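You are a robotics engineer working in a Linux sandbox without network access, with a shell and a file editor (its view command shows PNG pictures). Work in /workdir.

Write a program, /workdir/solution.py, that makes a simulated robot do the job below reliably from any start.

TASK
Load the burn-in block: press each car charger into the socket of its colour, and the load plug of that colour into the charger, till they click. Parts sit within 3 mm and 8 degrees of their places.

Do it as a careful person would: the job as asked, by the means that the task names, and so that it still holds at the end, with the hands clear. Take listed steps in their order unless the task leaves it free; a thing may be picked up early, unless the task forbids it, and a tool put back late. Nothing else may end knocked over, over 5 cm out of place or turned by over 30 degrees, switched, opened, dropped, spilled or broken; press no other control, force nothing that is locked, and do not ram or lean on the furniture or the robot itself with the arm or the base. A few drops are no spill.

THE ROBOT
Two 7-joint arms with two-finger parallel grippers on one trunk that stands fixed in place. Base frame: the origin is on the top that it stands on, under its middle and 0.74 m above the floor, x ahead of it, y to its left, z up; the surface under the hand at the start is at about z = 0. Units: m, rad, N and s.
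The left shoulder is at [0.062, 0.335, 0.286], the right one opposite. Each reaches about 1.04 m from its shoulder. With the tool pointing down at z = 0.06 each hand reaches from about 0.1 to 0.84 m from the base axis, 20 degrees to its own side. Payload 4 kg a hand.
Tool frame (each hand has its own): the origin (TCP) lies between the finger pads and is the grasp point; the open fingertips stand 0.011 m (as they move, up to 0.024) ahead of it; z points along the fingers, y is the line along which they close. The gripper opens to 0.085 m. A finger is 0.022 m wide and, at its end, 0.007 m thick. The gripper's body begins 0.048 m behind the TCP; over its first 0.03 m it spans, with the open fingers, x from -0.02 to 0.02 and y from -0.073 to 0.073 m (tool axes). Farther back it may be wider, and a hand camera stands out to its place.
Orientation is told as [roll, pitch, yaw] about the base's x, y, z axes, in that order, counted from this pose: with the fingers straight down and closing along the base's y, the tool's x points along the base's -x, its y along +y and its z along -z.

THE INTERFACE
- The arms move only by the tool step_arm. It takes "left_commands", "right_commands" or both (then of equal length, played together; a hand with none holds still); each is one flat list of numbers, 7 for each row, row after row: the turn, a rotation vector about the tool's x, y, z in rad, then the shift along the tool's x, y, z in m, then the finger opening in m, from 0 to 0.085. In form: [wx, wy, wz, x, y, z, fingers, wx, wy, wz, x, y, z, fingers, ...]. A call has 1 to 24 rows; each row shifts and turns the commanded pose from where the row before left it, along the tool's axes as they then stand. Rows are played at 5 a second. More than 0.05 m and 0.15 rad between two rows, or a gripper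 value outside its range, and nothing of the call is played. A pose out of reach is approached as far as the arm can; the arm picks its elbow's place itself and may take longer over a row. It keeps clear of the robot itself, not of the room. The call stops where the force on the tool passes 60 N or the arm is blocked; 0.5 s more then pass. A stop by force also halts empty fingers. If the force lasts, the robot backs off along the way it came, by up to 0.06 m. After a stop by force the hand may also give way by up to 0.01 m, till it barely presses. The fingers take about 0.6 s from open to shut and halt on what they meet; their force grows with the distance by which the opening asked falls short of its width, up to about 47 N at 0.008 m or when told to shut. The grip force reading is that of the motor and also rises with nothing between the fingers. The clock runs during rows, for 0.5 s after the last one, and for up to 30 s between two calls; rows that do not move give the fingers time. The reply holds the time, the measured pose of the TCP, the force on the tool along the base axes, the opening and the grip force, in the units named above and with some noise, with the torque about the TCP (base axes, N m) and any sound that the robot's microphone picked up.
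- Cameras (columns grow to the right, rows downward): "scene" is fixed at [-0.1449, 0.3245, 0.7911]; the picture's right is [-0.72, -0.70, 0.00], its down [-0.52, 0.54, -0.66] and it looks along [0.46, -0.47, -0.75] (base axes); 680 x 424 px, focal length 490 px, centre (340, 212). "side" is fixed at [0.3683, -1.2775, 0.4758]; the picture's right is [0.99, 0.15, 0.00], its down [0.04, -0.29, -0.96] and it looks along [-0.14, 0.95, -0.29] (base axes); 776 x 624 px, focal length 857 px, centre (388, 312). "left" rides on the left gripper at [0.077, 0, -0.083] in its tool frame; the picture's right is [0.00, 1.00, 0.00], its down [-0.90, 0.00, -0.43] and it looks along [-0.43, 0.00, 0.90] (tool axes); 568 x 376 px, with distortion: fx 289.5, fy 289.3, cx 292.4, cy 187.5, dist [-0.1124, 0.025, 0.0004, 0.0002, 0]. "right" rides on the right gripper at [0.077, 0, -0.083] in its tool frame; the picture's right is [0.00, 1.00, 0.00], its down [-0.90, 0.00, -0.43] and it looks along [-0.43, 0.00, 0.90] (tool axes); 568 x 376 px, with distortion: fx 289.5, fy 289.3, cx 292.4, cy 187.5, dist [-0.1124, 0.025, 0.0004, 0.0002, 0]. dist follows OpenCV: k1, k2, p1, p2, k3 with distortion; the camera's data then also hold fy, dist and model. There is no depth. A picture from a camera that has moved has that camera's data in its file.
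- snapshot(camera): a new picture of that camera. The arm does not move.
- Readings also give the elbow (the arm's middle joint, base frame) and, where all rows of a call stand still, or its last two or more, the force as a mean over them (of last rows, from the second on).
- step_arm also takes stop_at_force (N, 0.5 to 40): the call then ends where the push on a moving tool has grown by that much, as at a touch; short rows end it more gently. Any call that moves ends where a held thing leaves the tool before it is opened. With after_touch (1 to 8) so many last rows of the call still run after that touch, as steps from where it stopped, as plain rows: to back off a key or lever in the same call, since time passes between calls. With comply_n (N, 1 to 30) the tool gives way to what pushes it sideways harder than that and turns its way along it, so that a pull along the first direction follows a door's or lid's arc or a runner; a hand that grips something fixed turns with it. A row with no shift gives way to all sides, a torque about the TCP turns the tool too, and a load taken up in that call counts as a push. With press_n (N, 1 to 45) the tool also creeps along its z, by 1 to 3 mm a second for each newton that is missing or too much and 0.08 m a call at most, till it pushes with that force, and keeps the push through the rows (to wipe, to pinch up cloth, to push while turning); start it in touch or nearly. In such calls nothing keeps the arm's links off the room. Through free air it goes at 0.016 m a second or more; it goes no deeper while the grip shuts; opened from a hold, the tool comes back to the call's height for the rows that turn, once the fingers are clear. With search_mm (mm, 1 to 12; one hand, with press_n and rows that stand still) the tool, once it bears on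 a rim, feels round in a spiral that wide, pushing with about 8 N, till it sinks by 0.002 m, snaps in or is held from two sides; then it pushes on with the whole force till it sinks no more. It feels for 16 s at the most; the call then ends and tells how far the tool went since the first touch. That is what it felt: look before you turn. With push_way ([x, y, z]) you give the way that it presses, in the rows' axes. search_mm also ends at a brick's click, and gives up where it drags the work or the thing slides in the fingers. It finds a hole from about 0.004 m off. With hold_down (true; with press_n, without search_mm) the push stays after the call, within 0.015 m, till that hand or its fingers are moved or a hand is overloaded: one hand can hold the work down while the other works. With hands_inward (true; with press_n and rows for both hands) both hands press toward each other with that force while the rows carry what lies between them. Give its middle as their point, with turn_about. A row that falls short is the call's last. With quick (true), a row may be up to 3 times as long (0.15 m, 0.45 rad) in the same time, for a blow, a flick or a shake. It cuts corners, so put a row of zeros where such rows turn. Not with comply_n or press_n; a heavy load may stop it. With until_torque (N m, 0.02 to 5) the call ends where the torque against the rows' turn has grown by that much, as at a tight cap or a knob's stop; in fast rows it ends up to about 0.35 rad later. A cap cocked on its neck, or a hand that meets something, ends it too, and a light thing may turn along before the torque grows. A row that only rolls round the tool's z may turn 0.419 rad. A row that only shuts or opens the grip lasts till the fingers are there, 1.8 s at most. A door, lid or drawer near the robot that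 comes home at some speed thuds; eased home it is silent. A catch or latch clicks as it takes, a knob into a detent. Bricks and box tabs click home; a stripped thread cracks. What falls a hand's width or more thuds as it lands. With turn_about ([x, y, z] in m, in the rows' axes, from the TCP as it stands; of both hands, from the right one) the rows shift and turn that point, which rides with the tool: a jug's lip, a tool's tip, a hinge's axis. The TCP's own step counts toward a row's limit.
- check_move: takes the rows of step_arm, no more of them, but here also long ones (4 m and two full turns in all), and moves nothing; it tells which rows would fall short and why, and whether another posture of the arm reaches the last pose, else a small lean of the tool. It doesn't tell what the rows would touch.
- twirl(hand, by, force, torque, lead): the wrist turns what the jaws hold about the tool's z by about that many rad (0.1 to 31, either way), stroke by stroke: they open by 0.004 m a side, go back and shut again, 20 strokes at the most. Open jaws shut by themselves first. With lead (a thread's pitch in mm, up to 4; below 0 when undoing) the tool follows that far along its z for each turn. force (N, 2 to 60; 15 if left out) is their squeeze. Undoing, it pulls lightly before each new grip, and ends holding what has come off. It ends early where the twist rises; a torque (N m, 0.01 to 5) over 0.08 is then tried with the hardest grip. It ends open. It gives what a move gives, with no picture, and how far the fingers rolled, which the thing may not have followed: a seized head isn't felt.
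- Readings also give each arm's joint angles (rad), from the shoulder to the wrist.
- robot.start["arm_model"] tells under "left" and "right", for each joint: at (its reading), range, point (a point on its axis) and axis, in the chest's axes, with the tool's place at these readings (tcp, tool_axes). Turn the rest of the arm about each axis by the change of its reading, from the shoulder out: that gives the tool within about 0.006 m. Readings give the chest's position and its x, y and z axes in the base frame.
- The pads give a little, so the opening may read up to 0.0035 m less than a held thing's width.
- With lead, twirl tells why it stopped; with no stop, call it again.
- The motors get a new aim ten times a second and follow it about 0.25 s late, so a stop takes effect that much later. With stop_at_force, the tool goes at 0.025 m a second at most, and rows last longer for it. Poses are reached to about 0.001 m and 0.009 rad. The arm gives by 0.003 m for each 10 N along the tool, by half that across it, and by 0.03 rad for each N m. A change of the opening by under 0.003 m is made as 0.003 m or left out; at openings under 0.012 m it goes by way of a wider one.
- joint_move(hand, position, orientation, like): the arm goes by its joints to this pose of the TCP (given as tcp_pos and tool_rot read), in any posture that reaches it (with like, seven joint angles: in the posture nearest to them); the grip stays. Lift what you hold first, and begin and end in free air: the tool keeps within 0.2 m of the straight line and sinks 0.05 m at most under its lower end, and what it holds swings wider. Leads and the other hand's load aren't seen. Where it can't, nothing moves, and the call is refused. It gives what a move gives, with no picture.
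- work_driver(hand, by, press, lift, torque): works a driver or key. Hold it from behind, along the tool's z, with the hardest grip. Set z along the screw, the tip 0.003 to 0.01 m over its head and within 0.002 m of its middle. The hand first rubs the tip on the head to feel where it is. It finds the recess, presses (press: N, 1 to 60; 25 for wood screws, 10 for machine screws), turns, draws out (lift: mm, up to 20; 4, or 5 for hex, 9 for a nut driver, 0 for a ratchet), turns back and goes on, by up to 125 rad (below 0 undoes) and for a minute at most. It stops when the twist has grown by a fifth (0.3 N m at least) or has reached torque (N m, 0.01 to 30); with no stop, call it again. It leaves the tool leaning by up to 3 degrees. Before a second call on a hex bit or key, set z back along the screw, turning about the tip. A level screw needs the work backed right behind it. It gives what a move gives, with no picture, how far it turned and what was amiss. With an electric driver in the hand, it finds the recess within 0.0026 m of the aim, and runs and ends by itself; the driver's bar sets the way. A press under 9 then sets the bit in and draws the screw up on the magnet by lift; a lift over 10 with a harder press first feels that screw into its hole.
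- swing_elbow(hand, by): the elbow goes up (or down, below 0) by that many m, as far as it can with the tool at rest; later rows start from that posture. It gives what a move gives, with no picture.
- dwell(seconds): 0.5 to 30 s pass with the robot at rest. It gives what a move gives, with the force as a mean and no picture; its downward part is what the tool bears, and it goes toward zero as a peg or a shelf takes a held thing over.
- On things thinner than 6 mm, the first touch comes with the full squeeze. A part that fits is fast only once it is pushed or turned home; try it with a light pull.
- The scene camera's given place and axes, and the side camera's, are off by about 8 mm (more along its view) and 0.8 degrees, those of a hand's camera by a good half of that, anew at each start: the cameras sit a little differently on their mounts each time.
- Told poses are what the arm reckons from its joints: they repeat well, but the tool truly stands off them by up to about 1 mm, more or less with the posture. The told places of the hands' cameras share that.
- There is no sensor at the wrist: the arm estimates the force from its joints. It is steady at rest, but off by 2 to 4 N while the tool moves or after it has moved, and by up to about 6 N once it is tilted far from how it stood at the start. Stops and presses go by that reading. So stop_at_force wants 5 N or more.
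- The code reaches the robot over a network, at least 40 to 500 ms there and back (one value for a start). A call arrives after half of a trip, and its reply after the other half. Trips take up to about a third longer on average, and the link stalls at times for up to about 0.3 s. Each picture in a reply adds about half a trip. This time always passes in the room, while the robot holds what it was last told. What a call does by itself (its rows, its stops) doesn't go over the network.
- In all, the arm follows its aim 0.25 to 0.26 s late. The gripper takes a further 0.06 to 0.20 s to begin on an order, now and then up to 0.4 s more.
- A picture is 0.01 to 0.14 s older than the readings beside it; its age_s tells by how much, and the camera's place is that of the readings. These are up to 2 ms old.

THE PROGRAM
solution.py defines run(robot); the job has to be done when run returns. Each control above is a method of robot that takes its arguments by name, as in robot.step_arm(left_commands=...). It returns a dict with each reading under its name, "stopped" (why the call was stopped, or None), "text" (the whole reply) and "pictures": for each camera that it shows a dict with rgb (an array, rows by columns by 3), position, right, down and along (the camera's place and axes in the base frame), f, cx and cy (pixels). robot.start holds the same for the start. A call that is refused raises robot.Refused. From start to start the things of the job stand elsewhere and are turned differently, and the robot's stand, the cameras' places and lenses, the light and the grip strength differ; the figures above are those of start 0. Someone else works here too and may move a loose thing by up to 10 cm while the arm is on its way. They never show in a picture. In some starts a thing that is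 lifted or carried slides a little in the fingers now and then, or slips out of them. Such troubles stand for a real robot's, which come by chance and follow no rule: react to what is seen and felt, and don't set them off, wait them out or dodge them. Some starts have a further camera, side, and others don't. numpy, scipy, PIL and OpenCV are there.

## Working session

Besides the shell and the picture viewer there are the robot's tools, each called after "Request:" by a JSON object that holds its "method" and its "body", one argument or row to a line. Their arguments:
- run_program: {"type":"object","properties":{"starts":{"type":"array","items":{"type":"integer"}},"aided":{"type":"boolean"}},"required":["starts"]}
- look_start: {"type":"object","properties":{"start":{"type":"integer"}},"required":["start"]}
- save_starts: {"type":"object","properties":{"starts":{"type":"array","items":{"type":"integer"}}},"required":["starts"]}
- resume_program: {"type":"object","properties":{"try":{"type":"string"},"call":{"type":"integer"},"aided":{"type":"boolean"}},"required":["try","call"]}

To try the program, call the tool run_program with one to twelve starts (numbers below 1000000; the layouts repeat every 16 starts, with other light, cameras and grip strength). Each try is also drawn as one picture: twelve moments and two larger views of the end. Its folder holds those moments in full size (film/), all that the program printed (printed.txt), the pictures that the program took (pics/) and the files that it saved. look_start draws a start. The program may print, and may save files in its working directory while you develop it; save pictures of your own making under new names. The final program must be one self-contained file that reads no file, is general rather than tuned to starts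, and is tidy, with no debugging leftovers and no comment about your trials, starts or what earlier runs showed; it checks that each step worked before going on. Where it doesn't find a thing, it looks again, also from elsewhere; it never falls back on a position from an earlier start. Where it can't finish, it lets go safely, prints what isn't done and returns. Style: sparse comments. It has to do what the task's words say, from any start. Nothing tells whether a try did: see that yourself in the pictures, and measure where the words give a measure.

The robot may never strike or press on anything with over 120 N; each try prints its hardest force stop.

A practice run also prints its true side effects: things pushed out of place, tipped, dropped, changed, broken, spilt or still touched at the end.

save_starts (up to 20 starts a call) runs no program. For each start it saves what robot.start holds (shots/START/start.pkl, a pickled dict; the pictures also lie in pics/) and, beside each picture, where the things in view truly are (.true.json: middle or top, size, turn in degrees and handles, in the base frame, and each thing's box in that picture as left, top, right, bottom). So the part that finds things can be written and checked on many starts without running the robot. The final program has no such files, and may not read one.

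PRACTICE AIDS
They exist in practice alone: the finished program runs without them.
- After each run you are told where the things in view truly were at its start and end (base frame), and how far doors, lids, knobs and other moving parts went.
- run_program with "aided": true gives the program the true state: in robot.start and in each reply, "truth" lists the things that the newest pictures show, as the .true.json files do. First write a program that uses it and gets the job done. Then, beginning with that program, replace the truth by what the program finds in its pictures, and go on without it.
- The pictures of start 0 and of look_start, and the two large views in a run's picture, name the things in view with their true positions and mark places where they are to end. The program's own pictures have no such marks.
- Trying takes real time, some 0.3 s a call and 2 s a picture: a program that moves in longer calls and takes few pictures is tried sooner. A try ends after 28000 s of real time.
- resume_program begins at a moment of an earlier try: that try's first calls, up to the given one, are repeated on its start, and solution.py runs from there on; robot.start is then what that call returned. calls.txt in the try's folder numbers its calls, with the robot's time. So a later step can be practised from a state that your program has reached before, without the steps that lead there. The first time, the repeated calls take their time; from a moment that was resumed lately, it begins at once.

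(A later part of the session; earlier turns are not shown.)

Request:
{"method": "run_program", "body": {
  "starts": [16,17,21,22,23,24,25,26,27,28,29,30],
  "aided": true
}}

```text
start 16: the program ran to its end; ended at 794 s after 472 calls; force stops 0; side effects: none; picture: runs/021_start16/film.png
truly, at the start (base frame, m): car charger middle [0.381, -0.156, 0.024], turned 23.0 degrees; load plug middle [0.166, -0.316, 0.018], turned -118.0 degrees; car charger middle [0.088, 0.065, 0.012], turned -26.0 degrees; load plug middle [0.36, -0.262, 0.018], turned 162.0 degrees; car charger middle [0.161, -0.238, 0.024], turned -142.0 degrees; load plug middle [0.27, -0.456, 0.013], turned -26.0 degrees; car charger middle [0.316, 0.16, 0.024], turned -170.0 degrees; load plug middle [0.181, -0.426, 0.018], turned 106.0 degrees; burn-in leaflet middle [0.591, -0.123, 0.133], turned -91.0 degrees; burn-in pallet middle [0.31, -0.13, 0.019], turned -90.0 degrees; orange-sealed box middle [0.372, 0.333, 0.067], turned -90.0 degrees; burn-in block middle [0.235, -0.13, 0.038], turned -90.0 degrees; blue-sealed box middle [0.314, 0.335, 0.067], turned -90.0 degrees
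truly, at the end (base frame, m): car charger middle [0.235, -0.039, 0.055], turned -91.0 degrees; load plug middle [0.235, -0.039, 0.098], turned -90.0 degrees; car charger middle [0.235, -0.099, 0.055], turned -86.0 degrees; load plug middle [0.235, -0.099, 0.098], turned -87.0 degrees; car charger middle [0.235, -0.159, 0.055], turned -90.0 degrees; load plug middle [0.235, -0.159, 0.098], turned -89.0 degrees; car charger middle [0.235, -0.219, 0.055], turned 90.0 degrees; load plug middle [0.236, -0.219, 0.098], turned -90.0 degrees; export carton left bottom flap middle [0.2, 0.765, 0.008], turned to 0.0 degrees (shut 90.0, open 0.0); export carton back bottom flap middle [0.196, 0.585, 0.011], turned to 0.0 degrees (shut 90.0, open 0.0); red tape gun middle [0.318, 0.967, 0.029], turned 5.0 degrees; green-sealed box middle [0.198, 0.335, 0.067], turned -90.0 degrees
truly, parts that move: export carton left bottom flap turns from 90 (shut) to 0 (open) degrees: 0 at the start, 0 to 0 on the way, 0 at the end; export carton back bottom flap turns from 90 (shut) to 0 (open) degrees: 0 at the start, 0 to 0 on the way, 0 at the end; export carton left wall turns from 90 (shut) to 0 (open) degrees: 2 at the start, 2 to 2 on the way, 2 at the end; export carton back wall turns from 90 (shut) to 0 (open) degrees: 178 at the start, 178 to 178 on the way, 178 at the end; export carton left top flap turns from 90 (shut) to 0 (open) degrees: 0 at the start, 0 to 0 on the way, 0 at the end
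[211] [211] STOP step_arm stopped in row 5 (right hand): the held thing left the tool; the commanded pose is now the measured one
[211] Retrying the yellow charger: it slipped in the fingers
[469] end t=794

start 17: the program ran to its end; ended at 756 s after 375 calls; force stops 0; side effects: none; picture: runs/021_start17/film.png
truly, at the start (base frame, m): car charger middle [0.41, -0.339, 0.024], turned -3.0 degrees; load plug middle [0.219, -0.51, 0.018], turned -39.0 degrees; car charger middle [0.23, -0.071, 0.024], turned -116.0 degrees; load plug middle [0.354, -0.28, 0.018], turned -9.0 degrees; car charger middle [0.172, 0.02, 0.012], turned -126.0 degrees; load plug middle [0.439, -0.472, 0.018], turned 97.0 degrees; car charger middle [0.308, 0.045, 0.024], turned -164.0 degrees; load plug middle [0.184, -0.436, 0.011], turned -74.0 degrees; orange-sealed box middle [0.422, 0.233, 0.067], turned -90.0 degrees; blue-sealed box middle [0.364, 0.235, 0.067], turned -90.0 degrees; red-sealed box middle [0.306, 0.233, 0.067], turned -90.0 degrees; burn-in leaflet middle [0.642, -0.225, 0.133], turned -89.0 degrees; green-sealed box middle [0.248, 0.235, 0.067], turned -90.0 degrees; ribbed foam stand middle [0.335, 0.235, 0.017], turned -90.0 degrees; burn-in pallet middle [0.36, -0.23, 0.019], turned -90.0 degrees; burn-in block middle [0.285, -0.23, 0.038], turned -90.0 degrees
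truly, at the end (base frame, m): car charger middle [0.285, -0.14, 0.055], turned 91.0 degrees; load plug middle [0.285, -0.139, 0.098], turned -89.0 degrees; car charger middle [0.285, -0.2, 0.055], turned 89.0 degrees; load plug middle [0.285, -0.199, 0.098], turned -90.0 degrees; car charger middle [0.285, -0.26, 0.055], turned -90.0 degrees; load plug middle [0.439, -0.472, 0.018], turned 97.0 degrees; car charger middle [0.285, -0.32, 0.056], turned -91.0 degrees; load plug middle [0.184, -0.436, 0.011], turned -74.0 degrees; burn-in pallet middle [0.36, -0.23, 0.019], turned -90.0 degrees; burn-in block middle [0.285, -0.23, 0.038], turned -90.0 degrees; scrap tray middle [0.38, -0.43, -0.168], turned -90.0 degrees; export carton left bottom flap middle [0.25, 0.665, 0.008], turned to 0.0 degrees (shut 90.0, open 0.0); burn-in leaflet middle [0.642, -0.225, 0.133], turned -89.0 degrees; export carton left wall middle [0.36, 0.665, 0.008], turned to 2.0 degrees (shut 90.0, open 0.0); export carton back bottom flap middle [0.246, 0.485, 0.011], turned to 0.0 degrees (shut 90.0, open 0.0); red tape gun middle [0.368, 0.867, 0.029], turned 5.0 degrees
truly, parts that move: export carton right wall turns from 90 (shut) to 0 (open) degrees: 2 at the start, 2 to 2 on the way, 2 at the end; export carton back wall turns from 90 (shut) to 0 (open) degrees: 178 at the start, 178 to 178 on the way, 178 at the end; export carton right top flap turns from 90 (shut) to 0 (open) degrees: -0 at the start, -0 to -0 on the way, -0 at the end; export carton back top flap turns from 90 (shut) to 0 (open) degrees: 0 at the start, 0 to 0 on the way, 0 at the end; export carton back bottom flap turns from 90 (shut) to 0 (open) degrees: 0 at the start, 0 to 0 on the way, 0 at the end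; export carton left wall turns from 90 (shut) to 0 (open) degrees: 2 at the start, 2 to 2 on the way, 2 at the end; export carton left top flap turns from 90 (shut) to 0 (open) degrees: 0 at the start, 0 to 0 on the way, 0 at the end; export carton left bottom flap turns from 90 (shut) to 0 (open) degrees: 0 at the start, 0 to 0 on the way, 0 at the end
[289] Retrying the red plug: the grip missed
[374] ^^^^^^^^^^
  File "solution.py", line 885, in fit
    return Sighting(shape, colour, *fit_pose(pictures, shape, colour, start, freedom, scenery))
                                    ~~~~~~~~^^^^^^^^^^^^^^^^^^^^^^^^^^^^^^^^^^^^^^^^^^^^^^^^^^
  File "solution.py", line 725, in fit_pose
    found = [edges(picture, shape, colour, pose, reach, scenery) for picture in pictures]
             ~~~~~^^^^^^^^^^^^^^^^^^^^^^^^^^^^^^^^^^^^^^^^^^^^^^
  File "solution.py", line 693, in edges
    seen = picture.sees(pixels) & picture.sees(pixels + 3 * normals) & scenery.in_sight(world, eye)
                                                                       ~~~~~~~~~~~~~~~~^^^^^^^^^^^^
  File "solution.py", line 780, in in_sight
    near = self.tall.distances(way[len(way) // 2]).min(1) < 0.08
                               ~~~^^^^^^^^^^^^^^^
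IndexError: index 0 is out of bounds for axis 0 with size 0

[374] end t=755

start 21: the program ran to its end; ended at 837 s after 426 calls; force stops 0; side effects: none; picture: runs/021_start21/film.png
truly, at the start (base frame, m): car charger middle [0.391, -0.176, 0.024], turned 165.0 degrees; load plug middle [0.18, -0.362, 0.011], turned 65.0 degrees; car charger middle [0.159, -0.135, 0.012], turned 153.0 degrees; load plug middle [0.392, -0.273, 0.018], turned 42.0 degrees; car charger middle [0.27, -0.108, 0.024], turned -4.0 degrees; load plug middle [0.323, -0.598, 0.018], turned -22.0 degrees; car charger middle [0.31, -0.062, 0.024], turned 167.0 degrees; load plug middle [0.197, -0.434, 0.017], turned -90.0 degrees; orange-sealed box middle [0.422, 0.133, 0.067], turned -90.0 degrees; blue-sealed box middle [0.364, 0.135, 0.067], turned -90.0 degrees; red-sealed box middle [0.306, 0.133, 0.067], turned -90.0 degrees; burn-in leaflet middle [0.641, -0.339, 0.133], turned -88.0 degrees; burn-in block middle [0.285, -0.33, 0.038], turned -90.0 degrees; ribbed foam stand middle [0.335, 0.135, 0.017], turned -90.0 degrees; burn-in pallet middle [0.36, -0.33, 0.019], turned -90.0 degrees; green-sealed box middle [0.248, 0.135, 0.067], turned -90.0 degrees
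truly, at the end (base frame, m): car charger middle [0.285, -0.24, 0.055], turned 90.0 degrees; load plug middle [0.286, -0.24, 0.098], turned -91.0 degrees; car charger middle [0.285, -0.3, 0.055], turned -90.0 degrees; load plug middle [0.285, -0.3, 0.098], turned -91.0 degrees; car charger middle [0.285, -0.36, 0.055], turned 90.0 degrees; load plug middle [0.286, -0.36, 0.098], turned -90.0 degrees; car charger middle [0.285, -0.42, 0.055], turned -91.0 degrees; load plug middle [0.286, -0.42, 0.098], turned -91.0 degrees; export carton left bottom flap middle [0.25, 0.565, 0.008], turned to 0.0 degrees (shut 90.0, open 0.0); red tape gun middle [0.369, 0.767, 0.029], turned 5.0 degrees; export carton left wall middle [0.36, 0.565, 0.008], turned to 2.0 degrees (shut 90.0, open 0.0); export carton back bottom flap middle [0.246, 0.385, 0.011], turned to 0.0 degrees (shut 90.0, open 0.0)
truly, parts that move: export carton back wall turns from 90 (shut) to 0 (open) degrees: 178 at the start, 178 to 178 on the way, 178 at the end; export carton right top flap turns from 90 (shut) to 0 (open) degrees: -0 at the start, -0 to -0 on the way, -0 at the end; export carton back top flap turns from 90 (shut) to 0 (open) degrees: 0 at the start, 0 to 0 on the way, 0 at the end; export carton back bottom flap turns from 90 (shut) to 0 (open) degrees: 0 at the start, 0 to 0 on the way, 0 at the end; export carton left bottom flap turns from 90 (shut) to 0 (open) degrees: 0 at the start, 0 to 0 on the way, 0 at the end; export carton front bottom flap turns from 90 (shut) to 0 (open) degrees: 0 at the start, 0 to 0 on the way, 0 at the end; export carton left wall turns from 90 (shut) to 0 (open) degrees: 2 at the start, 2 to 2 on the way, 2 at the end; export carton left top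 flap turns from 90 (shut) to 0 (open) degrees: 0 at the start, 0 to 0 on the way, 0 at the end
[424] end t=837

start 22: the program ran to its end; ended at 870 s after 474 calls; force stops 0; side effects: none; picture: runs/021_start22/film.png
truly, at the start (base frame, m): car charger middle [0.393, 0.037, 0.024], turned -89.0 degrees; load plug middle [0.197, -0.149, 0.018], turned 71.0 degrees; car charger middle [0.221, 0.149, 0.024], turned 132.0 degrees; load plug middle [0.366, -0.048, 0.018], turned -87.0 degrees; car charger middle [0.269, 0.13, 0.042], turned 79.0 degrees; load plug middle [0.363, -0.357, 0.018], turned -121.0 degrees; car charger middle [0.386, 0.154, 0.024], turned -134.0 degrees; load plug middle [0.194, -0.115, 0.016], turned -55.0 degrees; orange-sealed box middle [0.422, 0.333, 0.067], turned -90.0 degrees; blue-sealed box middle [0.364, 0.335, 0.067], turned -90.0 degrees; burn-in block middle [0.285, -0.13, 0.038], turned -90.0 degrees; burn-in pallet middle [0.36, -0.13, 0.019], turned -90.0 degrees; red-sealed box middle [0.306, 0.333, 0.067], turned -90.0 degrees; green-sealed box middle [0.248, 0.335, 0.067], turned -90.0 degrees; burn-in leaflet middle [0.634, -0.098, 0.133], turned -90.0 degrees; ribbed foam stand middle [0.335, 0.335, 0.017], turned -90.0 degrees
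truly, at the end (base frame, m): car charger middle [0.285, -0.04, 0.055], turned 91.0 degrees; load plug middle [0.285, -0.04, 0.098], turned -90.0 degrees; car charger middle [0.285, -0.1, 0.055], turned 89.0 degrees; load plug middle [0.285, -0.1, 0.098], turned 88.0 degrees; car charger middle [0.285, -0.16, 0.055], turned 89.0 degrees; load plug middle [0.285, -0.16, 0.098], turned -91.0 degrees; car charger middle [0.285, -0.22, 0.055], turned -91.0 degrees; load plug middle [0.285, -0.22, 0.098], turned -91.0 degrees; export carton left bottom flap middle [0.25, 0.765, 0.008], turned to 0.0 degrees (shut 90.0, open 0.0); export carton back bottom flap middle [0.246, 0.585, 0.011], turned to 0.0 degrees (shut 90.0, open 0.0); export carton left wall middle [0.36, 0.765, 0.008], turned to 2.0 degrees (shut 90.0, open 0.0); export carton back wall middle [0.36, 0.585, 0.011], turned to 178.0 degrees (shut 90.0, open 0.0); export carton right wall middle [0.36, 0.555, 0.004], turned to 2.0 degrees (shut 90.0, open 0.0); export carton left top flap middle [0.47, 0.765, 0.008], turned to 0.0 degrees (shut 90.0, open 0.0); red tape gun middle [0.368, 0.967, 0.029], turned 5.0 degrees; export carton front top flap middle [0.474, 0.735, 0.002], turned to 0.0 degrees (shut 90.0, open 0.0)
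truly, parts that move: export carton left bottom flap turns from 90 (shut) to 0 (open) degrees: 0 at the start, 0 to 0 on the way, 0 at the end; export carton back bottom flap turns from 90 (shut) to 0 (open) degrees: 0 at the start, 0 to 0 on the way, 0 at the end; export carton left wall turns from 90 (shut) to 0 (open) degrees: 2 at the start, 2 to 2 on the way, 2 at the end; export carton back wall turns from 90 (shut) to 0 (open) degrees: 178 at the start, 178 to 178 on the way, 178 at the end; export carton right wall turns from 90 (shut) to 0 (open) degrees: 2 at the start, 2 to 2 on the way, 2 at the end; export carton left top flap turns from 90 (shut) to 0 (open) degrees: 0 at the start, 0 to 0 on the way, 0 at the end; export carton front top flap turns from 90 (shut) to 0 (open) degrees: 0 at the start, 0 to 0 on the way, 0 at the end
[473] end t=870

start 23: the program ran to its end; ended at 1254 s after 677 calls; force stops 0; side effects: none; picture: runs/021_start23/film.png
truly, at the start (base frame, m): car charger middle [0.336, -0.232, 0.024], turned 38.0 degrees; load plug middle [0.121, -0.153, 0.006], turned -85.0 degrees; car charger middle [0.248, 0.095, 0.024], turned -120.0 degrees; load plug middle [0.298, -0.111, 0.018], turned 173.0 degrees; car charger middle [0.159, -0.074, 0.025], turned 122.0 degrees; load plug middle [0.271, -0.398, 0.018], turned 178.0 degrees; car charger middle [0.288, 0.213, 0.012], turned -11.0 degrees; load plug middle [0.123, -0.25, 0.006], turned -44.0 degrees; orange-sealed box middle [0.372, 0.333, 0.067], turned -90.0 degrees; blue-sealed box middle [0.314, 0.335, 0.067], turned -90.0 degrees; burn-in leaflet middle [0.597, -0.145, 0.133], turned -89.0 degrees; red-sealed box middle [0.256,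 0.333, 0.067], turned -90.0 degrees; burn-in block middle [0.235, -0.13, 0.038], turned -90.0 degrees; burn-in pallet middle [0.31, -0.13, 0.019], turned -90.0 degrees; ribbed foam stand middle [0.285, 0.335, 0.017], turned -90.0 degrees; green-sealed box middle [0.198, 0.335, 0.067], turned -90.0 degrees
truly, at the end (base frame, m): car charger middle [0.235, -0.04, 0.055], turned -89.0 degrees; load plug middle [0.235, -0.04, 0.099], turned -89.0 degrees; car charger middle [0.235, -0.1, 0.055], turned 89.0 degrees; load plug middle [0.235, -0.1, 0.098], turned -92.0 degrees; car charger middle [0.235, -0.16, 0.055], turned 92.0 degrees; load plug middle [0.235, -0.16, 0.098], turned -88.0 degrees; car charger middle [0.235, -0.22, 0.055], turned 88.0 degrees; load plug middle [0.236, -0.22, 0.098], turned -91.0 degrees; export carton left bottom flap middle [0.2, 0.765, 0.008], turned to 0.0 degrees (shut 90.0, open 0.0); export carton back bottom flap middle [0.196, 0.585, 0.011], turned to 0.0 degrees (shut 90.0, open 0.0); export carton left wall middle [0.31, 0.765, 0.008], turned to 2.0 degrees (shut 90.0, open 0.0); export carton back wall middle [0.31, 0.585, 0.011], turned to 178.0 degrees (shut 90.0, open 0.0); export carton left top flap middle [0.42, 0.765, 0.008], turned to 0.0 degrees (shut 90.0, open 0.0); red tape gun middle [0.318, 0.967, 0.029], turned 5.0 degrees; export carton back top flap middle [0.424, 0.585, 0.011], turned to 0.0 degrees (shut 90.0, open 0.0); green-sealed box middle [0.198, 0.335, 0.067], turned -90.0 degrees
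truly, parts that move: export carton right top flap turns from 90 (shut) to 0 (open) degrees: -0 at the start, -0 to -0 on the way, -0 at the end; export carton back top flap turns from 90 (shut) to 0 (open) degrees: 0 at the start, 0 to 0 on the way, 0 at the end; export carton back wall turns from 90 (shut) to 0 (open) degrees: 178 at the start, 178 to 178 on the way, 178 at the end; export carton right wall turns from 90 (shut) to 0 (open) degrees: 2 at the start, 2 to 2 on the way, 2 at the end; export carton left bottom flap turns from 90 (shut) to 0 (open) degrees: 0 at the start, 0 to 0 on the way, 0 at the end; export carton back bottom flap turns from 90 (shut) to 0 (open) degrees: 0 at the start, 0 to 0 on the way, 0 at the end; export carton left wall turns from 90 (shut) to 0 (open) degrees: 2 at the start, 2 to 2 on the way, 2 at the end; export carton left top flap turns from 90 (shut) to 0 (open) degrees: 0 at the start, 0 to 0 on the way, 0 at the end
[220] [220] STOP step_arm stopped in row 5 (right hand): the held thing left the tool; the commanded pose is now the measured one
[220] Retrying the yellow charger: it slipped in the fingers
[289] [289] STOP step_arm stopped in row 5 (right hand): the held thing left the tool; the commanded pose is now the measured one
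[289] Retrying the red plug: it slipped in the fingers
[313] Retrying the red plug: there is no free place to lay it
[345] Retrying the red plug: there is no free place to lay it
[562] Retrying the red plug: there is no free place to lay it
[594] Retrying the red plug: there is no free place to lay it
[675] end t=1254

start 24: the program ran to its end; ended at 724 s after 407 calls; force stops 0; side effects: none; picture: runs/021_start24/film.png
truly, at the start (base frame, m): car charger middle [0.423, 0.03, 0.024], turned -47.0 degrees; load plug middle [0.243, -0.319, 0.018], turned -4.0 degrees; car charger middle [0.292, 0.172, 0.024], turned -180.0 degrees; load plug middle [0.382, -0.154, 0.018], turned 10.0 degrees; car charger middle [0.208, 0.014, 0.024], turned 58.0 degrees; load plug middle [0.311, -0.279, 0.018], turned -87.0 degrees; car charger middle [0.414, 0.123, 0.024], turned 77.0 degrees; load plug middle [0.206, -0.229, 0.018], turned 66.0 degrees; orange-sealed box middle [0.422, 0.333, 0.067], turned -90.0 degrees; blue-sealed box middle [0.364, 0.335, 0.067], turned -90.0 degrees; red-sealed box middle [0.306, 0.333, 0.067], turned -90.0 degrees; ribbed foam stand middle [0.335, 0.335, 0.017], turned -90.0 degrees; burn-in block middle [0.285, -0.13, 0.038], turned -90.0 degrees; green-sealed box middle [0.248, 0.335, 0.067], turned -90.0 degrees; burn-in pallet middle [0.36, -0.13, 0.019], turned -90.0 degrees; burn-in leaflet middle [0.641, -0.121, 0.133], turned -91.0 degrees
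truly, at the end (base frame, m): car charger middle [0.285, -0.04, 0.055], turned -90.0 degrees; load plug middle [0.285, -0.04, 0.098], turned -90.0 degrees; car charger middle [0.285, -0.1, 0.055], turned 90.0 degrees; load plug middle [0.285, -0.1, 0.098], turned -91.0 degrees; car charger middle [0.285, -0.16, 0.055], turned -90.0 degrees; load plug middle [0.286, -0.16, 0.098], turned -89.0 degrees; car charger middle [0.285, -0.22, 0.055], turned 90.0 degrees; load plug middle [0.286, -0.22, 0.098], turned -91.0 degrees; export carton left bottom flap middle [0.25, 0.765, 0.008], turned to 0.0 degrees (shut 90.0, open 0.0); export carton back bottom flap middle [0.246, 0.585, 0.011], turned to 0.0 degrees (shut 90.0, open 0.0); export carton left wall middle [0.36, 0.765, 0.008], turned to 2.0 degrees (shut 90.0, open 0.0); export carton back wall middle [0.36, 0.585, 0.011], turned to 178.0 degrees (shut 90.0, open 0.0); export carton right wall middle [0.36, 0.555, 0.004], turned to 2.0 degrees (shut 90.0, open 0.0); export carton left top flap middle [0.47, 0.765, 0.008], turned to 0.0 degrees (shut 90.0, open 0.0); red tape gun middle [0.368, 0.967, 0.029], turned 5.0 degrees; export carton front top flap middle [0.474, 0.735, 0.002], turned to 0.0 degrees (shut 90.0, open 0.0)
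truly, parts that move: export carton back wall turns from 90 (shut) to 0 (open) degrees: 178 at the start, 178 to 178 on the way, 178 at the end; export carton right wall turns from 90 (shut) to 0 (open) degrees: 2 at the start, 2 to 2 on the way, 2 at the end; export carton back bottom flap turns from 90 (shut) to 0 (open) degrees: 0 at the start, 0 to 0 on the way, 0 at the end; export carton back top flap turns from 90 (shut) to 0 (open) degrees: 0 at the start, 0 to 0 on the way, 0 at the end; export carton right top flap turns from 90 (shut) to 0 (open) degrees: -0 at the start, -0 to -0 on the way, -0 at the end; export carton left bottom flap turns from 90 (shut) to 0 (open) degrees: 0 at the start, 0 to 0 on the way, 0 at the end; export carton left wall turns from 90 (shut) to 0 (open) degrees: 2 at the start, 2 to 2 on the way, 2 at the end; export carton right bottom flap turns from 90 (shut) to 0 (open) degrees: -0 at the start, -0 to -0 on the way, -0 at the end
[235] Retrying the red plug: the grip missed
[407] end t=724

start 25: the program ran to its end; ended at 806 s after 452 calls; force stops 0; side effects: none; picture: runs/021_start25/film.png
truly, at the start (base frame, m): car charger middle [0.399, -0.354, 0.024], turned -109.0 degrees; load plug middle [0.229, -0.468, 0.018], turned -117.0 degrees; car charger middle [0.062, -0.139, 0.012], turned -32.0 degrees; load plug middle [0.353, -0.281, 0.018], turned 141.0 degrees; car charger middle [0.135, -0.399, 0.012], turned 74.0 degrees; load plug middle [0.374, -0.507, 0.018], turned 51.0 degrees; car charger middle [0.439, -0.002, 0.024], turned 164.0 degrees; load plug middle [0.176, -0.541, 0.006], turned 80.0 degrees; orange-sealed box middle [0.422, 0.183, 0.067], turned -90.0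 degrees; blue-sealed box middle [0.364, 0.185, 0.067], turned -90.0 degrees; red-sealed box middle [0.306, 0.183, 0.067], turned -90.0 degrees; burn-in leaflet middle [0.646, -0.295, 0.133], turned -90.0 degrees; green-sealed box middle [0.248, 0.185, 0.067], turned -90.0 degrees; burn-in pallet middle [0.36, -0.28, 0.019], turned -90.0 degrees; burn-in block middle [0.285, -0.28, 0.038], turned -90.0 degrees
truly, at the end (base frame, m): car charger middle [0.285, -0.19, 0.055], turned 89.0 degrees; load plug middle [0.286, -0.19, 0.098], turned -91.0 degrees; car charger middle [0.285, -0.25, 0.055], turned -90.0 degrees; load plug middle [0.285, -0.25, 0.098], turned -89.0 degrees; car charger middle [0.285, -0.31, 0.055], turned 89.0 degrees; load plug middle [0.286, -0.31, 0.098], turned -91.0 degrees; car charger middle [0.286, -0.37, 0.055], turned -92.0 degrees; load plug middle [0.286, -0.37, 0.098], turned -91.0 degrees; export carton left bottom flap middle [0.25, 0.615, 0.008], turned to 0.0 degrees (shut 90.0, open 0.0); export carton front bottom flap middle [0.246, 0.585, 0.002], turned to 0.0 degrees (shut 90.0, open 0.0); export carton left wall middle [0.36, 0.615, 0.008], turned to 2.0 degrees (shut 90.0, open 0.0); red tape gun middle [0.368, 0.817, 0.029], turned 5.0 degrees; export carton back bottom flap middle [0.246, 0.435, 0.011], turned to 0.0 degrees (shut 90.0, open 0.0); export carton right bottom flap middle [0.25, 0.405, 0.004], turned to -0.0 degrees (shut 90.0, open 0.0); export carton left top flap middle [0.47, 0.615, 0.008], turned to 0.0 degrees (shut 90.0, open 0.0)
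truly, parts that move: export carton right wall turns from 90 (shut) to 0 (open) degrees: 2 at the start, 2 to 2 on the way, 2 at the end; export carton back wall turns from 90 (shut) to 0 (open) degrees: 178 at the start, 178 to 178 on the way, 178 at the end; export carton right top flap turns from 90 (shut) to 0 (open) degrees: -0 at the start, -0 to -0 on the way, -0 at the end; export carton left bottom flap turns from 90 (shut) to 0 (open) degrees: 0 at the start, 0 to 0 on the way, 0 at the end; export carton front bottom flap turns from 90 (shut) to 0 (open) degrees: 0 at the start, 0 to 0 on the way, 0 at the end; export carton left wall turns from 90 (shut) to 0 (open) degrees: 2 at the start, 2 to 2 on the way, 2 at the end; export carton back bottom flap turns from 90 (shut) to 0 (open) degrees: 0 at the start, 0 to 0 on the way, 0 at the end; export carton left top flap turns from 90 (shut) to 0 (open) degrees: 0 at the start, 0 to 0 on the way, 0 at the end
[105] [105] STOP joint_move stopped (right hand): the held thing left the tool; the commanded pose is now the measured one
[105] Retrying the white charger: stopped (right hand): the held thing left the tool; the commanded pose is now the measured one
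[309] Retrying the red plug: the grip missed
[451] end t=806

start 26: the program ran to its end; ended at 819 s after 470 calls; force stops 0; side effects: none; picture: runs/021_start26/film.png
truly, at the start (base frame, m): car charger middle [0.428, -0.058, 0.024], turned 33.0 degrees; load plug middle [0.185, -0.204, 0.006], turned -17.0 degrees; car charger middle [0.269, 0.167, 0.024], turned -115.0 degrees; load plug middle [0.43, -0.323, 0.018], turned 116.0 degrees; car charger middle [0.22, 0.094, 0.024], turned 115.0 degrees; load plug middle [0.383, -0.432, 0.018], turned 159.0 degrees; car charger middle [0.435, 0.17, 0.024], turned -155.0 degrees; load plug middle [0.215, -0.131, 0.018], turned -144.0 degrees; burn-in leaflet middle [0.632, -0.135, 0.133], turned -90.0 degrees; orange-sealed box middle [0.422, 0.333, 0.067], turned -90.0 degrees; blue-sealed box middle [0.364, 0.335, 0.067], turned -90.0 degrees; burn-in pallet middle [0.36, -0.13, 0.019], turned -90.0 degrees; red-sealed box middle [0.306, 0.333, 0.067], turned -90.0 degrees; burn-in block middle [0.285, -0.13, 0.038], turned -90.0 degrees; green-sealed box middle [0.248, 0.335, 0.067], turned -90.0 degrees; ribbed foam stand middle [0.335, 0.335, 0.017], turned -90.0 degrees
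truly, at the end (base frame, m): car charger middle [0.285, -0.04, 0.055], turned 90.0 degrees; load plug middle [0.285, -0.04, 0.098], turned -90.0 degrees; car charger middle [0.285, -0.1, 0.055], turned 89.0 degrees; load plug middle [0.285, -0.1, 0.098], turned 89.0 degrees; car charger middle [0.285, -0.16, 0.055], turned 93.0 degrees; load plug middle [0.285, -0.16, 0.098], turned -89.0 degrees; car charger middle [0.285, -0.22, 0.055], turned 91.0 degrees; load plug middle [0.286, -0.22, 0.098], turned -91.0 degrees; export carton left bottom flap middle [0.25, 0.765, 0.008], turned to 0.0 degrees (shut 90.0, open 0.0); export carton front bottom flap middle [0.246, 0.735, 0.002], turned to 0.0 degrees (shut 90.0, open 0.0); export carton back bottom flap middle [0.246, 0.585, 0.011], turned to 0.0 degrees (shut 90.0, open 0.0); export carton left wall middle [0.36, 0.765, 0.008], turned to 2.0 degrees (shut 90.0, open 0.0); export carton back wall middle [0.36, 0.585, 0.011], turned to 178.0 degrees (shut 90.0, open 0.0); export carton left top flap middle [0.47, 0.765, 0.008], turned to 0.0 degrees (shut 90.0, open 0.0); red tape gun middle [0.369, 0.967, 0.029], turned 5.0 degrees
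truly, parts that move: export carton back wall turns from 90 (shut) to 0 (open) degrees: 178 at the start, 178 to 178 on the way, 178 at the end; export carton right wall turns from 90 (shut) to 0 (open) degrees: 2 at the start, 2 to 2 on the way, 2 at the end; export carton back top flap turns from 90 (shut) to 0 (open) degrees: 0 at the start, 0 to 0 on the way, 0 at the end; export carton right top flap turns from 90 (shut) to 0 (open) degrees: -0 at the start, -0 to -0 on the way, -0 at the end; export carton left bottom flap turns from 90 (shut) to 0 (open) degrees: 0 at the start, 0 to 0 on the way, 0 at the end; export carton front bottom flap turns from 90 (shut) to 0 (open) degrees: 0 at the start, 0 to 0 on the way, 0 at the end; export carton back bottom flap turns from 90 (shut) to 0 (open) degrees: 0 at the start, 0 to 0 on the way, 0 at the end; export carton right bottom flap turns from 90 (shut) to 0 (open) degrees: -0 at the start, -0 to -0 on the way, -0 at the end
[101] Retrying the white charger: it did not turn with the fingers
[468] end t=819

start 27: the program ran to its end; ended at 876 s after 456 calls; force stops 0; side effects: none; picture: runs/021_start27/film.png
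truly, at the start (base frame, m): car charger middle [0.426, 0.073, 0.024], turned 140.0 degrees; load plug middle [0.201, -0.374, 0.018], turned 23.0 degrees; car charger middle [0.174, 0.093, 0.012], turned 179.0 degrees; load plug middle [0.324, -0.283, 0.021], turned 6.0 degrees; car charger middle [0.131, -0.204, 0.012], turned 30.0 degrees; load plug middle [0.314, -0.453, 0.012], turned -169.0 degrees; car charger middle [0.371, 0.227, 0.012], turned 74.0 degrees; load plug middle [0.215, -0.304, 0.018], turned -164.0 degrees; orange-sealed box middle [0.422, 0.333, 0.067], turned -90.0 degrees; blue-sealed box middle [0.364, 0.335, 0.067], turned -90.0 degrees; red-sealed box middle [0.306, 0.333, 0.067], turned -90.0 degrees; ribbed foam stand middle [0.335, 0.335, 0.017], turned -90.0 degrees; green-sealed box middle [0.248, 0.335, 0.067], turned -90.0 degrees; burn-in leaflet middle [0.64, -0.154, 0.133], turned -91.0 degrees; burn-in block middle [0.285, -0.13, 0.038], turned -90.0 degrees; burn-in pallet middle [0.36, -0.13, 0.019], turned -90.0 degrees
truly, at the end (base frame, m): car charger middle [0.285, -0.04, 0.055], turned 90.0 degrees; load plug middle [0.285, -0.04, 0.098], turned -90.0 degrees; car charger middle [0.285, -0.1, 0.055], turned 89.0 degrees; load plug middle [0.285, -0.1, 0.098], turned -90.0 degrees; car charger middle [0.285, -0.16, 0.055], turned -89.0 degrees; load plug middle [0.285, -0.16, 0.098], turned -88.0 degrees; car charger middle [0.285, -0.22, 0.055], turned -89.0 degrees; load plug middle [0.286, -0.22, 0.098], turned -89.0 degrees; export carton left bottom flap middle [0.25, 0.765, 0.008], turned to 0.0 degrees (shut 90.0, open 0.0); export carton back bottom flap middle [0.246, 0.585, 0.011], turned to 0.0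 degrees (shut 90.0, open 0.0); export carton left wall middle [0.36, 0.765, 0.008], turned to 2.0 degrees (shut 90.0, open 0.0); export carton back wall middle [0.36, 0.585, 0.011], turned to 178.0 degrees (shut 90.0, open 0.0); export carton right wall middle [0.36, 0.555, 0.004], turned to 2.0 degrees (shut 90.0, open 0.0); export carton left top flap middle [0.47, 0.765, 0.008], turned to 0.0 degrees (shut 90.0, open 0.0); red tape gun middle [0.369, 0.967, 0.029], turned 5.0 degrees; export carton front top flap middle [0.474, 0.735, 0.002], turned to 0.0 degrees (shut 90.0, open 0.0)
truly, parts that move: export carton back wall turns from 90 (shut) to 0 (open) degrees: 178 at the start, 178 to 178 on the way, 178 at the end; export carton right wall turns from 90 (shut) to 0 (open) degrees: 2 at the start, 2 to 2 on the way, 2 at the end; export carton back top flap turns from 90 (shut) to 0 (open) degrees: 0 at the start, 0 to 0 on the way, 0 at the end; export carton right top flap turns from 90 (shut) to 0 (open) degrees: -0 at the start, -0 to -0 on the way, -0 at the end; export carton left bottom flap turns from 90 (shut) to 0 (open) degrees: 0 at the start, 0 to 0 on the way, 0 at the end; export carton back bottom flap turns from 90 (shut) to 0 (open) degrees: 0 at the start, 0 to 0 on the way, 0 at the end; export carton left wall turns from 90 (shut) to 0 (open) degrees: 2 at the start, 2 to 2 on the way, 2 at the end; export carton left top flap turns from 90 (shut) to 0 (open) degrees: 0 at the start, 0 to 0 on the way, 0 at the end
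[456] end t=876

start 28: the program ran to its end; ended at 667 s after 390 calls; force stops 0; side effects: none; picture: runs/021_start28/film.png
truly, at the start (base frame, m): car charger middle [0.402, -0.078, 0.024], turned -15.0 degrees; load plug middle [0.192, -0.503, 0.006], turned -172.0 degrees; car charger middle [0.202, 0.177, 0.012], turned -85.0 degrees; load plug middle [0.415, -0.228, 0.018], turned -149.0 degrees; car charger middle [0.179, 0.053, 0.012], turned -173.0 degrees; load plug middle [0.424, -0.428, 0.018], turned 24.0 degrees; car charger middle [0.335, 0.14, 0.02], turned 138.0 degrees; load plug middle [0.248, -0.476, 0.018], turned -6.0 degrees; orange-sealed box middle [0.422, 0.283, 0.067], turned -90.0 degrees; blue-sealed box middle [0.364, 0.285, 0.067], turned -90.0 degrees; red-sealed box middle [0.306, 0.283, 0.067], turned -90.0 degrees; green-sealed box middle [0.248, 0.285, 0.067], turned -90.0 degrees; burn-in block middle [0.285, -0.18, 0.038], turned -90.0 degrees; ribbed foam stand middle [0.335, 0.285, 0.017], turned -90.0 degrees; burn-in leaflet middle [0.643, -0.203, 0.133], turned -88.0 degrees; burn-in pallet middle [0.36, -0.18, 0.019], turned -90.0 degrees
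truly, at the end (base frame, m): car charger middle [0.285, -0.09, 0.055], turned -91.0 degrees; load plug middle [0.285, -0.089, 0.098], turned -90.0 degrees; car charger middle [0.285, -0.15, 0.055], turned -90.0 degrees; load plug middle [0.285, -0.15, 0.098], turned -89.0 degrees; car charger middle [0.285, -0.21, 0.055], turned -90.0 degrees; load plug middle [0.286, -0.209, 0.098], turned -89.0 degrees; car charger middle [0.285, -0.27, 0.055], turned 90.0 degrees; load plug middle [0.286, -0.269, 0.098], turned -89.0 degrees; export carton left bottom flap middle [0.25, 0.715, 0.008], turned to 0.0 degrees (shut 90.0, open 0.0); export carton back bottom flap middle [0.246, 0.535, 0.011], turned to 0.0 degrees (shut 90.0, open 0.0); export carton left wall middle [0.36, 0.715, 0.008], turned to 2.0 degrees (shut 90.0, open 0.0); export carton back wall middle [0.36, 0.535, 0.011], turned to 178.0 degrees (shut 90.0, open 0.0); red tape gun middle [0.368, 0.917, 0.029], turned 5.0 degrees; export carton right wall middle [0.36, 0.505, 0.004], turned to 2.0 degrees (shut 90.0, open 0.0); export carton left top flap middle [0.47, 0.715, 0.008], turned to 0.0 degrees (shut 90.0, open 0.0); export carton front top flap middle [0.474, 0.685, 0.002], turned to 0.0 degrees (shut 90.0, open 0.0)
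truly, parts that move: export carton back wall turns from 90 (shut) to 0 (open) degrees: 178 at the start, 178 to 178 on the way, 178 at the end; export carton back top flap turns from 90 (shut) to 0 (open) degrees: 0 at the start, 0 to 0 on the way, 0 at the end; export carton right wall turns from 90 (shut) to 0 (open) degrees: 2 at the start, 2 to 2 on the way, 2 at the end; export carton right top flap turns from 90 (shut) to 0 (open) degrees: -0 at the start, -0 to -0 on the way, -0 at the end; export carton back bottom flap turns from 90 (shut) to 0 (open) degrees: 0 at the start, 0 to 0 on the way, 0 at the end; export carton left bottom flap turns from 90 (shut) to 0 (open) degrees: 0 at the start, 0 to 0 on the way, 0 at the end; export carton left wall turns from 90 (shut) to 0 (open) degrees: 2 at the start, 2 to 2 on the way, 2 at the end; export carton right bottom flap turns from 90 (shut) to 0 (open) degrees: -0 at the start, -0 to -0 on the way, -0 at the end
[390] end t=667

start 29: the program ran to its end; ended at 800 s after 432 calls; force stops 0; side effects: none; picture: runs/021_start29/film.png
truly, at the start (base frame, m): car charger middle [0.399, 0.053, 0.024], turned 93.0 degrees; load plug middle [0.218, -0.335, 0.018], turned -107.0 degrees; car charger middle [0.126, -0.19, 0.012], turned 17.0 degrees; load plug middle [0.424, -0.208, 0.018], turned 87.0 degrees; car charger middle [0.306, 0.027, 0.024], turned 6.0 degrees; load plug middle [0.403, -0.404, 0.018], turned -115.0 degrees; car charger middle [0.413, 0.12, 0.024], turned -84.0 degrees; load plug middle [0.26, -0.359, 0.018], turned 80.0 degrees; burn-in leaflet middle [0.634, -0.104, 0.133], turned -90.0 degrees; orange-sealed box middle [0.422, 0.333, 0.067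], turned -90.0 degrees; burn-in block middle [0.285, -0.13, 0.038], turned -90.0 degrees; burn-in pallet middle [0.36, -0.13, 0.019], turned -90.0 degrees; blue-sealed box middle [0.364, 0.335, 0.067], turned -90.0 degrees; red-sealed box middle [0.306, 0.333, 0.067], turned -90.0 degrees; ribbed foam stand middle [0.335, 0.335, 0.017], turned -90.0 degrees
truly, at the end (base frame, m): car charger middle [0.285, -0.04, 0.055], turned 90.0 degrees; load plug middle [0.285, -0.04, 0.098], turned -90.0 degrees; car charger middle [0.285, -0.1, 0.055], turned 90.0 degrees; load plug middle [0.285, -0.1, 0.098], turned -89.0 degrees; car charger middle [0.285, -0.16, 0.056], turned 91.0 degrees; load plug middle [0.286, -0.16, 0.098], turned -89.0 degrees; car charger middle [0.285, -0.22, 0.055], turned -93.0 degrees; load plug middle [0.285, -0.22, 0.098], turned -92.0 degrees; export carton left bottom flap middle [0.25, 0.765, 0.008], turned to 0.0 degrees (shut 90.0, open 0.0); export carton front bottom flap middle [0.246, 0.735, 0.002], turned to 0.0 degrees (shut 90.0, open 0.0); export carton back bottom flap middle [0.246, 0.585, 0.011], turned to 0.0 degrees (shut 90.0, open 0.0); export carton back wall middle [0.36, 0.585, 0.011], turned to 178.0 degrees (shut 90.0, open 0.0); export carton right wall middle [0.36, 0.555, 0.004], turned to 2.0 degrees (shut 90.0, open 0.0); red tape gun middle [0.369, 0.967, 0.029], turned 5.0 degrees
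truly, parts that move: export carton right top flap turns from 90 (shut) to 0 (open) degrees: -0 at the start, -0 to -0 on the way, -0 at the end; export carton right wall turns from 90 (shut) to 0 (open) degrees: 2 at the start, 2 to 2 on the way, 2 at the end; export carton back top flap turns from 90 (shut) to 0 (open) degrees: 0 at the start, 0 to 0 on the way, 0 at the end; export carton back wall turns from 90 (shut) to 0 (open) degrees: 178 at the start, 178 to 178 on the way, 178 at the end; export carton left bottom flap turns from 90 (shut) to 0 (open) degrees: 0 at the start, 0 to 0 on the way, 0 at the end; export carton front bottom flap turns from 90 (shut) to 0 (open) degrees: 0 at the start, 0 to 0 on the way, 0 at the end; export carton back bottom flap turns from 90 (shut) to 0 (open) degrees: 0 at the start, 0 to 0 on the way, 0 at the end; export carton left wall turns from 90 (shut) to 0 (open) degrees: 2 at the start, 2 to 2 on the way, 2 at the end
[432] end t=800

start 30: the program ran to its end; ended at 660 s after 401 calls; force stops 0; side effects: none; picture: runs/021_start30/film.png
truly, at the start (base frame, m): car charger middle [0.418, -0.101, 0.024], turned -165.0 degrees; load plug middle [0.301, -0.458, 0.018], turned 77.0 degrees; car charger middle [0.08, -0.083, 0.012], turned -48.0 degrees; load plug middle [0.448, -0.31, 0.018], turned -25.0 degrees; car charger middle [0.164, -0.251, 0.012], turned 170.0 degrees; load plug middle [0.388, -0.478, 0.018], turned 161.0 degrees; car charger middle [0.368, 0.067, 0.024], turned -175.0 degrees; load plug middle [0.174, -0.515, 0.006], turned -102.0 degrees; burn-in leaflet middle [0.643, -0.159, 0.133], turned -92.0 degrees; orange-sealed box middle [0.422, 0.233,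 0.067], turned -90.0 degrees; blue-sealed box middle [0.364, 0.235, 0.067], turned -90.0 degrees; red-sealed box middle [0.306, 0.233, 0.067], turned -90.0 degrees; burn-in block middle [0.285, -0.23, 0.038], turned -90.0 degrees; burn-in pallet middle [0.36, -0.23, 0.019], turned -90.0 degrees; green-sealed box middle [0.248, 0.235, 0.067], turned -90.0 degrees
truly, at the end (base frame, m): car charger middle [0.285, -0.14, 0.055], turned -89.0 degrees; load plug middle [0.285, -0.14, 0.098], turned -89.0 degrees; car charger middle [0.285, -0.2, 0.055], turned -91.0 degrees; load plug middle [0.286, -0.2, 0.098], turned -90.0 degrees; car charger middle [0.286, -0.26, 0.055], turned 90.0 degrees; load plug middle [0.286, -0.26, 0.098], turned -90.0 degrees; car charger middle [0.286, -0.32, 0.055], turned 91.0 degrees; load plug middle [0.286, -0.32, 0.098], turned -89.0 degrees; export carton left bottom flap middle [0.25, 0.665, 0.008], turned to 0.0 degrees (shut 90.0, open 0.0); export carton front bottom flap middle [0.246, 0.635, 0.002], turned to 0.0 degrees (shut 90.0, open 0.0); export carton left wall middle [0.36, 0.665, 0.008], turned to 2.0 degrees (shut 90.0, open 0.0); export carton back bottom flap middle [0.246, 0.485, 0.011], turned to 0.0 degrees (shut 90.0, open 0.0); red tape gun middle [0.368, 0.867, 0.029], turned 5.0 degrees; export carton right bottom flap middle [0.25, 0.455, 0.004], turned to -0.0 degrees (shut 90.0, open 0.0); export carton back wall middle [0.36, 0.485, 0.011], turned to 178.0 degrees (shut 90.0, open 0.0); export carton right wall middle [0.36, 0.455, 0.004], turned to 2.0 degrees (shut 90.0, open 0.0)
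truly, parts that move: export carton back wall turns from 90 (shut) to 0 (open) degrees: 178 at the start, 178 to 178 on the way, 178 at the end; export carton right wall turns from 90 (shut) to 0 (open) degrees: 2 at the start, 2 to 2 on the way, 2 at the end; export carton right top flap turns from 90 (shut) to 0 (open) degrees: -0 at the start, -0 to -0 on the way, -0 at the end; export carton back top flap turns from 90 (shut) to 0 (open) degrees: 0 at the start, 0 to 0 on the way, 0 at the end; export carton right bottom flap turns from 90 (shut) to 0 (open) degrees: -0 at the start, -0 to -0 on the way, -0 at the end; export carton back bottom flap turns from 90 (shut) to 0 (open) degrees: 0 at the start, 0 to 0 on the way, 0 at the end; export carton left wall turns from 90 (shut) to 0 (open) degrees: 2 at the start, 2 to 2 on the way, 2 at the end; export carton left bottom flap turns from 90 (shut) to 0 (open) degrees: 0 at the start, 0 to 0 on the way, 0 at the end
[399] end t=660
```

```bash
cd /workdir
python dev/sum.py 021 | grep -v "pressed False"; tail -12 runs/021_start17/trace.txt | cut -c1-200
```

```text
== 021_start16
   ** Retrying the yellow charger: it slipped in the fingers
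   [215 t379] slot 0.52 (-2.0,-5.0,105.8) -5.5deg
   [440 t756] hover yellow plug w20.0 err (-1.4,0.2,-3.2) tilt 1 yaw -91.0
   ** end t=794
   peaks [29, 19, 20, 28, 18, 33, 18, 21]
== 021_start17
   ** Retrying the red plug: the grip missed
   ** ^^^^^^^^^^
   ** end t=755
   peaks [28, 40, 29, 19, 11, 18]
== 021_start21
   ** end t=837
   peaks [13, 28, 30, 18, 16, 16, 15, 14]
== 021_start22
   ** end t=870
   peaks [34, 16, 31, 21, 17, 12, 26, 18]
== 021_start23
   [36 t98] hover red charger w25.5 err (-1.8,0.9,-3.2) tilt 4 yaw -41.0
   [105 t203] turned 0.89 3.6deg
   [157 t300] hover blue charger w25.5 err (-1.4,0.6,-3.3) tilt 4 yaw 10.0
   ** Retrying the yellow charger: it slipped in the fingers
   [224 t416] slot 0.48 (3.5,-2.8,75.7) -56.6deg
   ** Retrying the red plug: it slipped in the fingers
   [304 t550] study red plug n2 m0.83 free-89 sure (121.3,-154.5,23.4) None
   ** Retrying the red plug: there is no free place to lay it
   [336 t611] study red plug n2 m0.86 free-88 sure (120.6,-153.2,23.0) None
   ** Retrying the red plug: there is no free place to lay it
   [462 t840] plan left s 3.0 w20+16 lean12v tool-in-part (0.0,21.3,2.7)
   ** Retrying the red plug: there is no free place to lay it
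   ** Retrying the red plug: there is no free place to lay it
   [621 t1139] study red plug n3 m0.88 free-88 sure (117.7,-153.1,24.5) None
   ** end t=1254
   peaks [24, 22, 20, 23, 18, 9, 22, 9]
== 021_start24
   ** Retrying the red plug: the grip missed
   ** end t=724
   peaks [25, 21, 24, 32, 16, 23, 11, 15]
== 021_start25
   ** Retrying the white charger: stopped (right hand): the held thing left the tool
   [111 t211] slot 0.46 (-0.5,-1.7,108.3) -5.6deg
   [145 t282] hover white charger w25.5 err (-2.7,0.4,-3.7) tilt 5 yaw -55.0
   [285 t511] turned 0.83 4.1deg
   ** Retrying the red plug: the grip missed
   [427 t755] check m0.76 moved 4.0
   [435 t773] hover yellow plug w20.1 err (0.7,0.4,4.4) tilt 0 yaw -91.0
   ** end t=806
   peaks [34, 16, 31, 18, 10, 15, 10, 9]
== 021_start26
   [71 t149] check m0.68 moved 3.9
   [98 t193] turned 0.90 -5.9deg
   ** Retrying the white charger: it did not turn with the fingers
   [116 t213] turned 0.76 4.1deg
   [167 t290] turned 0.94 -3.9deg
   [241 t401] plan left s 4.7 w43+16 lean0v tool-in-part (-11.0,18.8,0.0)
   [343 t617] hover white plug w20.1 err (4.9,-0.6,-0.8) tilt 3 yaw 89.0
   ** end t=819
   peaks [20, 21, 25, 28, 22, 27, 18, 10]
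== 021_start27
   ** end t=876
   peaks [27, 26, 24, 18, 12, 12, 18, 14]
== 021_start28
   ** end t=667
   peaks [30, 23, 26, 27, 19, 18, 12, 17]
== 021_start29
   ** end t=800
   peaks [24, 31, 22, 19, 15, 13, 12, 16]
== 021_start30
   ** end t=660
   peaks [27, 32, 32, 34, 17, 22, 19, 15]
  File "solution.py", line 725, in fit_pose
    found = [edges(picture, shape, colour, pose, reach, scenery) for picture in pictures]
             ~~~~~^^^^^^^^^^^^^^^^^^^^^^^^^^^^^^^^^^^^^^^^^^^^^^
  File "solution.py", line 693, in edges
    seen = picture.sees(pixels) & picture.sees(pixels + 3 * normals) & scenery.in_sight(world, eye)
                                                                       ~~~~~~~~~~~~~~~~^^^^^^^^^^^^
  File "solution.py", line 780, in in_sight
    near = self.tall.distances(way[len(way) // 2]).min(1) < 0.08
                               ~~~^^^^^^^^^^^^^^^
IndexError: index 0 is out of bounds for axis 0 with size 0

** end t=755
```

```bash
cd /workdir && awk '/red plug/{p=1} p' runs/021_start23/trace.txt | grep -v -E "\] (plug|above|pressed|check|slot|turned|dropped)|refused" | cut -c1-170 | head -70
```

```text
[280 t505] study red plug n1 m0.89 flat sure (120.6,-153.8,6.2) true load plug(0.4,0.8,-0.2) tilt 90
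[280 t505] plan right s 3.3 w20+16 lean13^ tool-in-part (-2.0,22.3,-1.6)
** [289] STOP step_arm stopped in row 5 (right hand): the held thing left the tool; the commanded pose is now the measured one
** Retrying the red plug: it slipped in the fingers
[301 t544] study red plug n1 m0.99 free-88 ? (126.1,-158.3,12.5) None
[304 t550] study red plug n2 m0.83 free-89 sure (121.3,-154.5,23.4) None
[304 t550] plan right s 3.8 w12+16 lean36^ tool-in-part (9.0,0.0,-5.6)
** Retrying the red plug: there is no free place to lay it
[333 t604] study red plug n1 m0.96 free-88 ? (124.4,-157.0,13.5) None
[336 t611] study red plug n2 m0.86 free-88 sure (120.6,-153.2,23.0) None
[336 t611] plan right s 4.2 w12+16 lean36^ tool-in-part (8.9,-0.0,-5.8)
** Retrying the red plug: there is no free place to lay it
[360 t664] study white plug n1 m0.98 flat sure (298.3,-112.1,18.2) true load plug(-0.3,1.1,-0.2) tilt 90
[360 t664] plan right s 3.4 w43+16 lean0v tool-in-part (-7.0,16.8,0.0)
[377 t695] study white plug n1 m0.99 flat sure (359.0,-131.9,18.2) true load plug(1.0,0.9,-0.2) tilt 90
[377 t695] plan right D 1.3 w20+16 lean45v tool-in-part (0.0,19.8,19.8)
[387 t720] hover white plug w19.9 err (-1.0,0.2,-0.5) tilt 0 yaw -92.0
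[415 t758] study blue plug n1 m0.90 flat sure (269.8,-398.7,18.2) true load plug(1.2,0.7,-0.2) tilt 90
[415 t758] plan right s 3.7 w43+16 lean12v tool-in-part (0.9,19.0,0.0)
[432 t786] study blue plug n1 m0.90 flat sure (359.0,-281.7,18.2) true load plug(1.0,0.7,-0.2) tilt 90
[432 t786] plan right D 1.1 w20+16 lean45v tool-in-part (0.0,19.8,19.8)
[444 t808] hover blue plug w19.9 err (0.8,-0.1,2.8) tilt 0 yaw -88.0
[462 t840] study yellow plug n1 m0.92 flat sure (122.0,-251.4,6.2) true load plug(1.0,1.4,-0.2) tilt 90
[462 t840] plan left s 3.0 w20+16 lean12v tool-in-part (0.0,21.3,2.7)
[500 t926] study yellow plug n1 m0.94 flat sure (394.2,-229.1,18.2) true load plug(0.8,0.1,-0.2) tilt 90
[500 t926] plan right D 1.5 w20+16 lean25v tool-in-part (0.0,21.7,15.3)
[511 t954] hover yellow plug w19.9 err (0.6,-0.4,-0.1) tilt 0 yaw -91.0
[550 t1003] study red plug n1 m0.96 free-88 ? (117.4,-152.3,17.4) true load plug(3.6,1.3,4.6) tilt 180
[552 t1008] study red plug n2 m0.81 free-87 sure (121.5,-152.2,24.8) true load plug(-0.5,1.2,-2.8) tilt 180
[552 t1008] plan right s 3.6 w12+16 lean36^ tool-in-part (9.0,0.0,-5.5)
** Retrying the red plug: there is no free place to lay it
[581 t1060] study red plug n1 m0.90 free-89 ? (113.6,-154.3,11.9) true load plug(5.4,3.3,10.1) tilt 180
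[584 t1066] study red plug n2 m0.85 free-89 sure (119.4,-152.2,23.3) true load plug(-0.4,1.2,-1.3) tilt 180
[584 t1066] plan right s 3.9 w12+16 lean36^ tool-in-part (8.9,0.0,-5.6)
** Retrying the red plug: there is no free place to lay it
[617 t1134] study red plug n1 m0.97 free-89 ? (114.4,-153.1,17.0) None
[619 t1136] study red plug n2 m0.70 free-86 ? (118.7,-153.1,23.9) None
[621 t1139] study red plug n3 m0.88 free-88 sure (117.7,-153.1,24.5) None
[621 t1139] plan right s 3.8 w12+16 lean45v tool-in-part (9.1,1.2,-13.0)
[642 t1185] study red plug n1 m0.87 free67 ? (354.1,-171.7,19.2) true load plug(5.9,-6.3,2.8) tilt 90
[645 t1190] study red plug n2 m0.74 flat sure (359.5,-178.7,22.2) true load plug(0.5,0.7,-0.2) tilt 90
[645 t1190] plan right D 1.2 w12+16 lean45v tool-in-part (15.9,-0.0,18.1)
[655 t1216] hover red plug w12.0 err (0.6,1.3,2.3) tilt 0 yaw -89.0
** end t=1254
```

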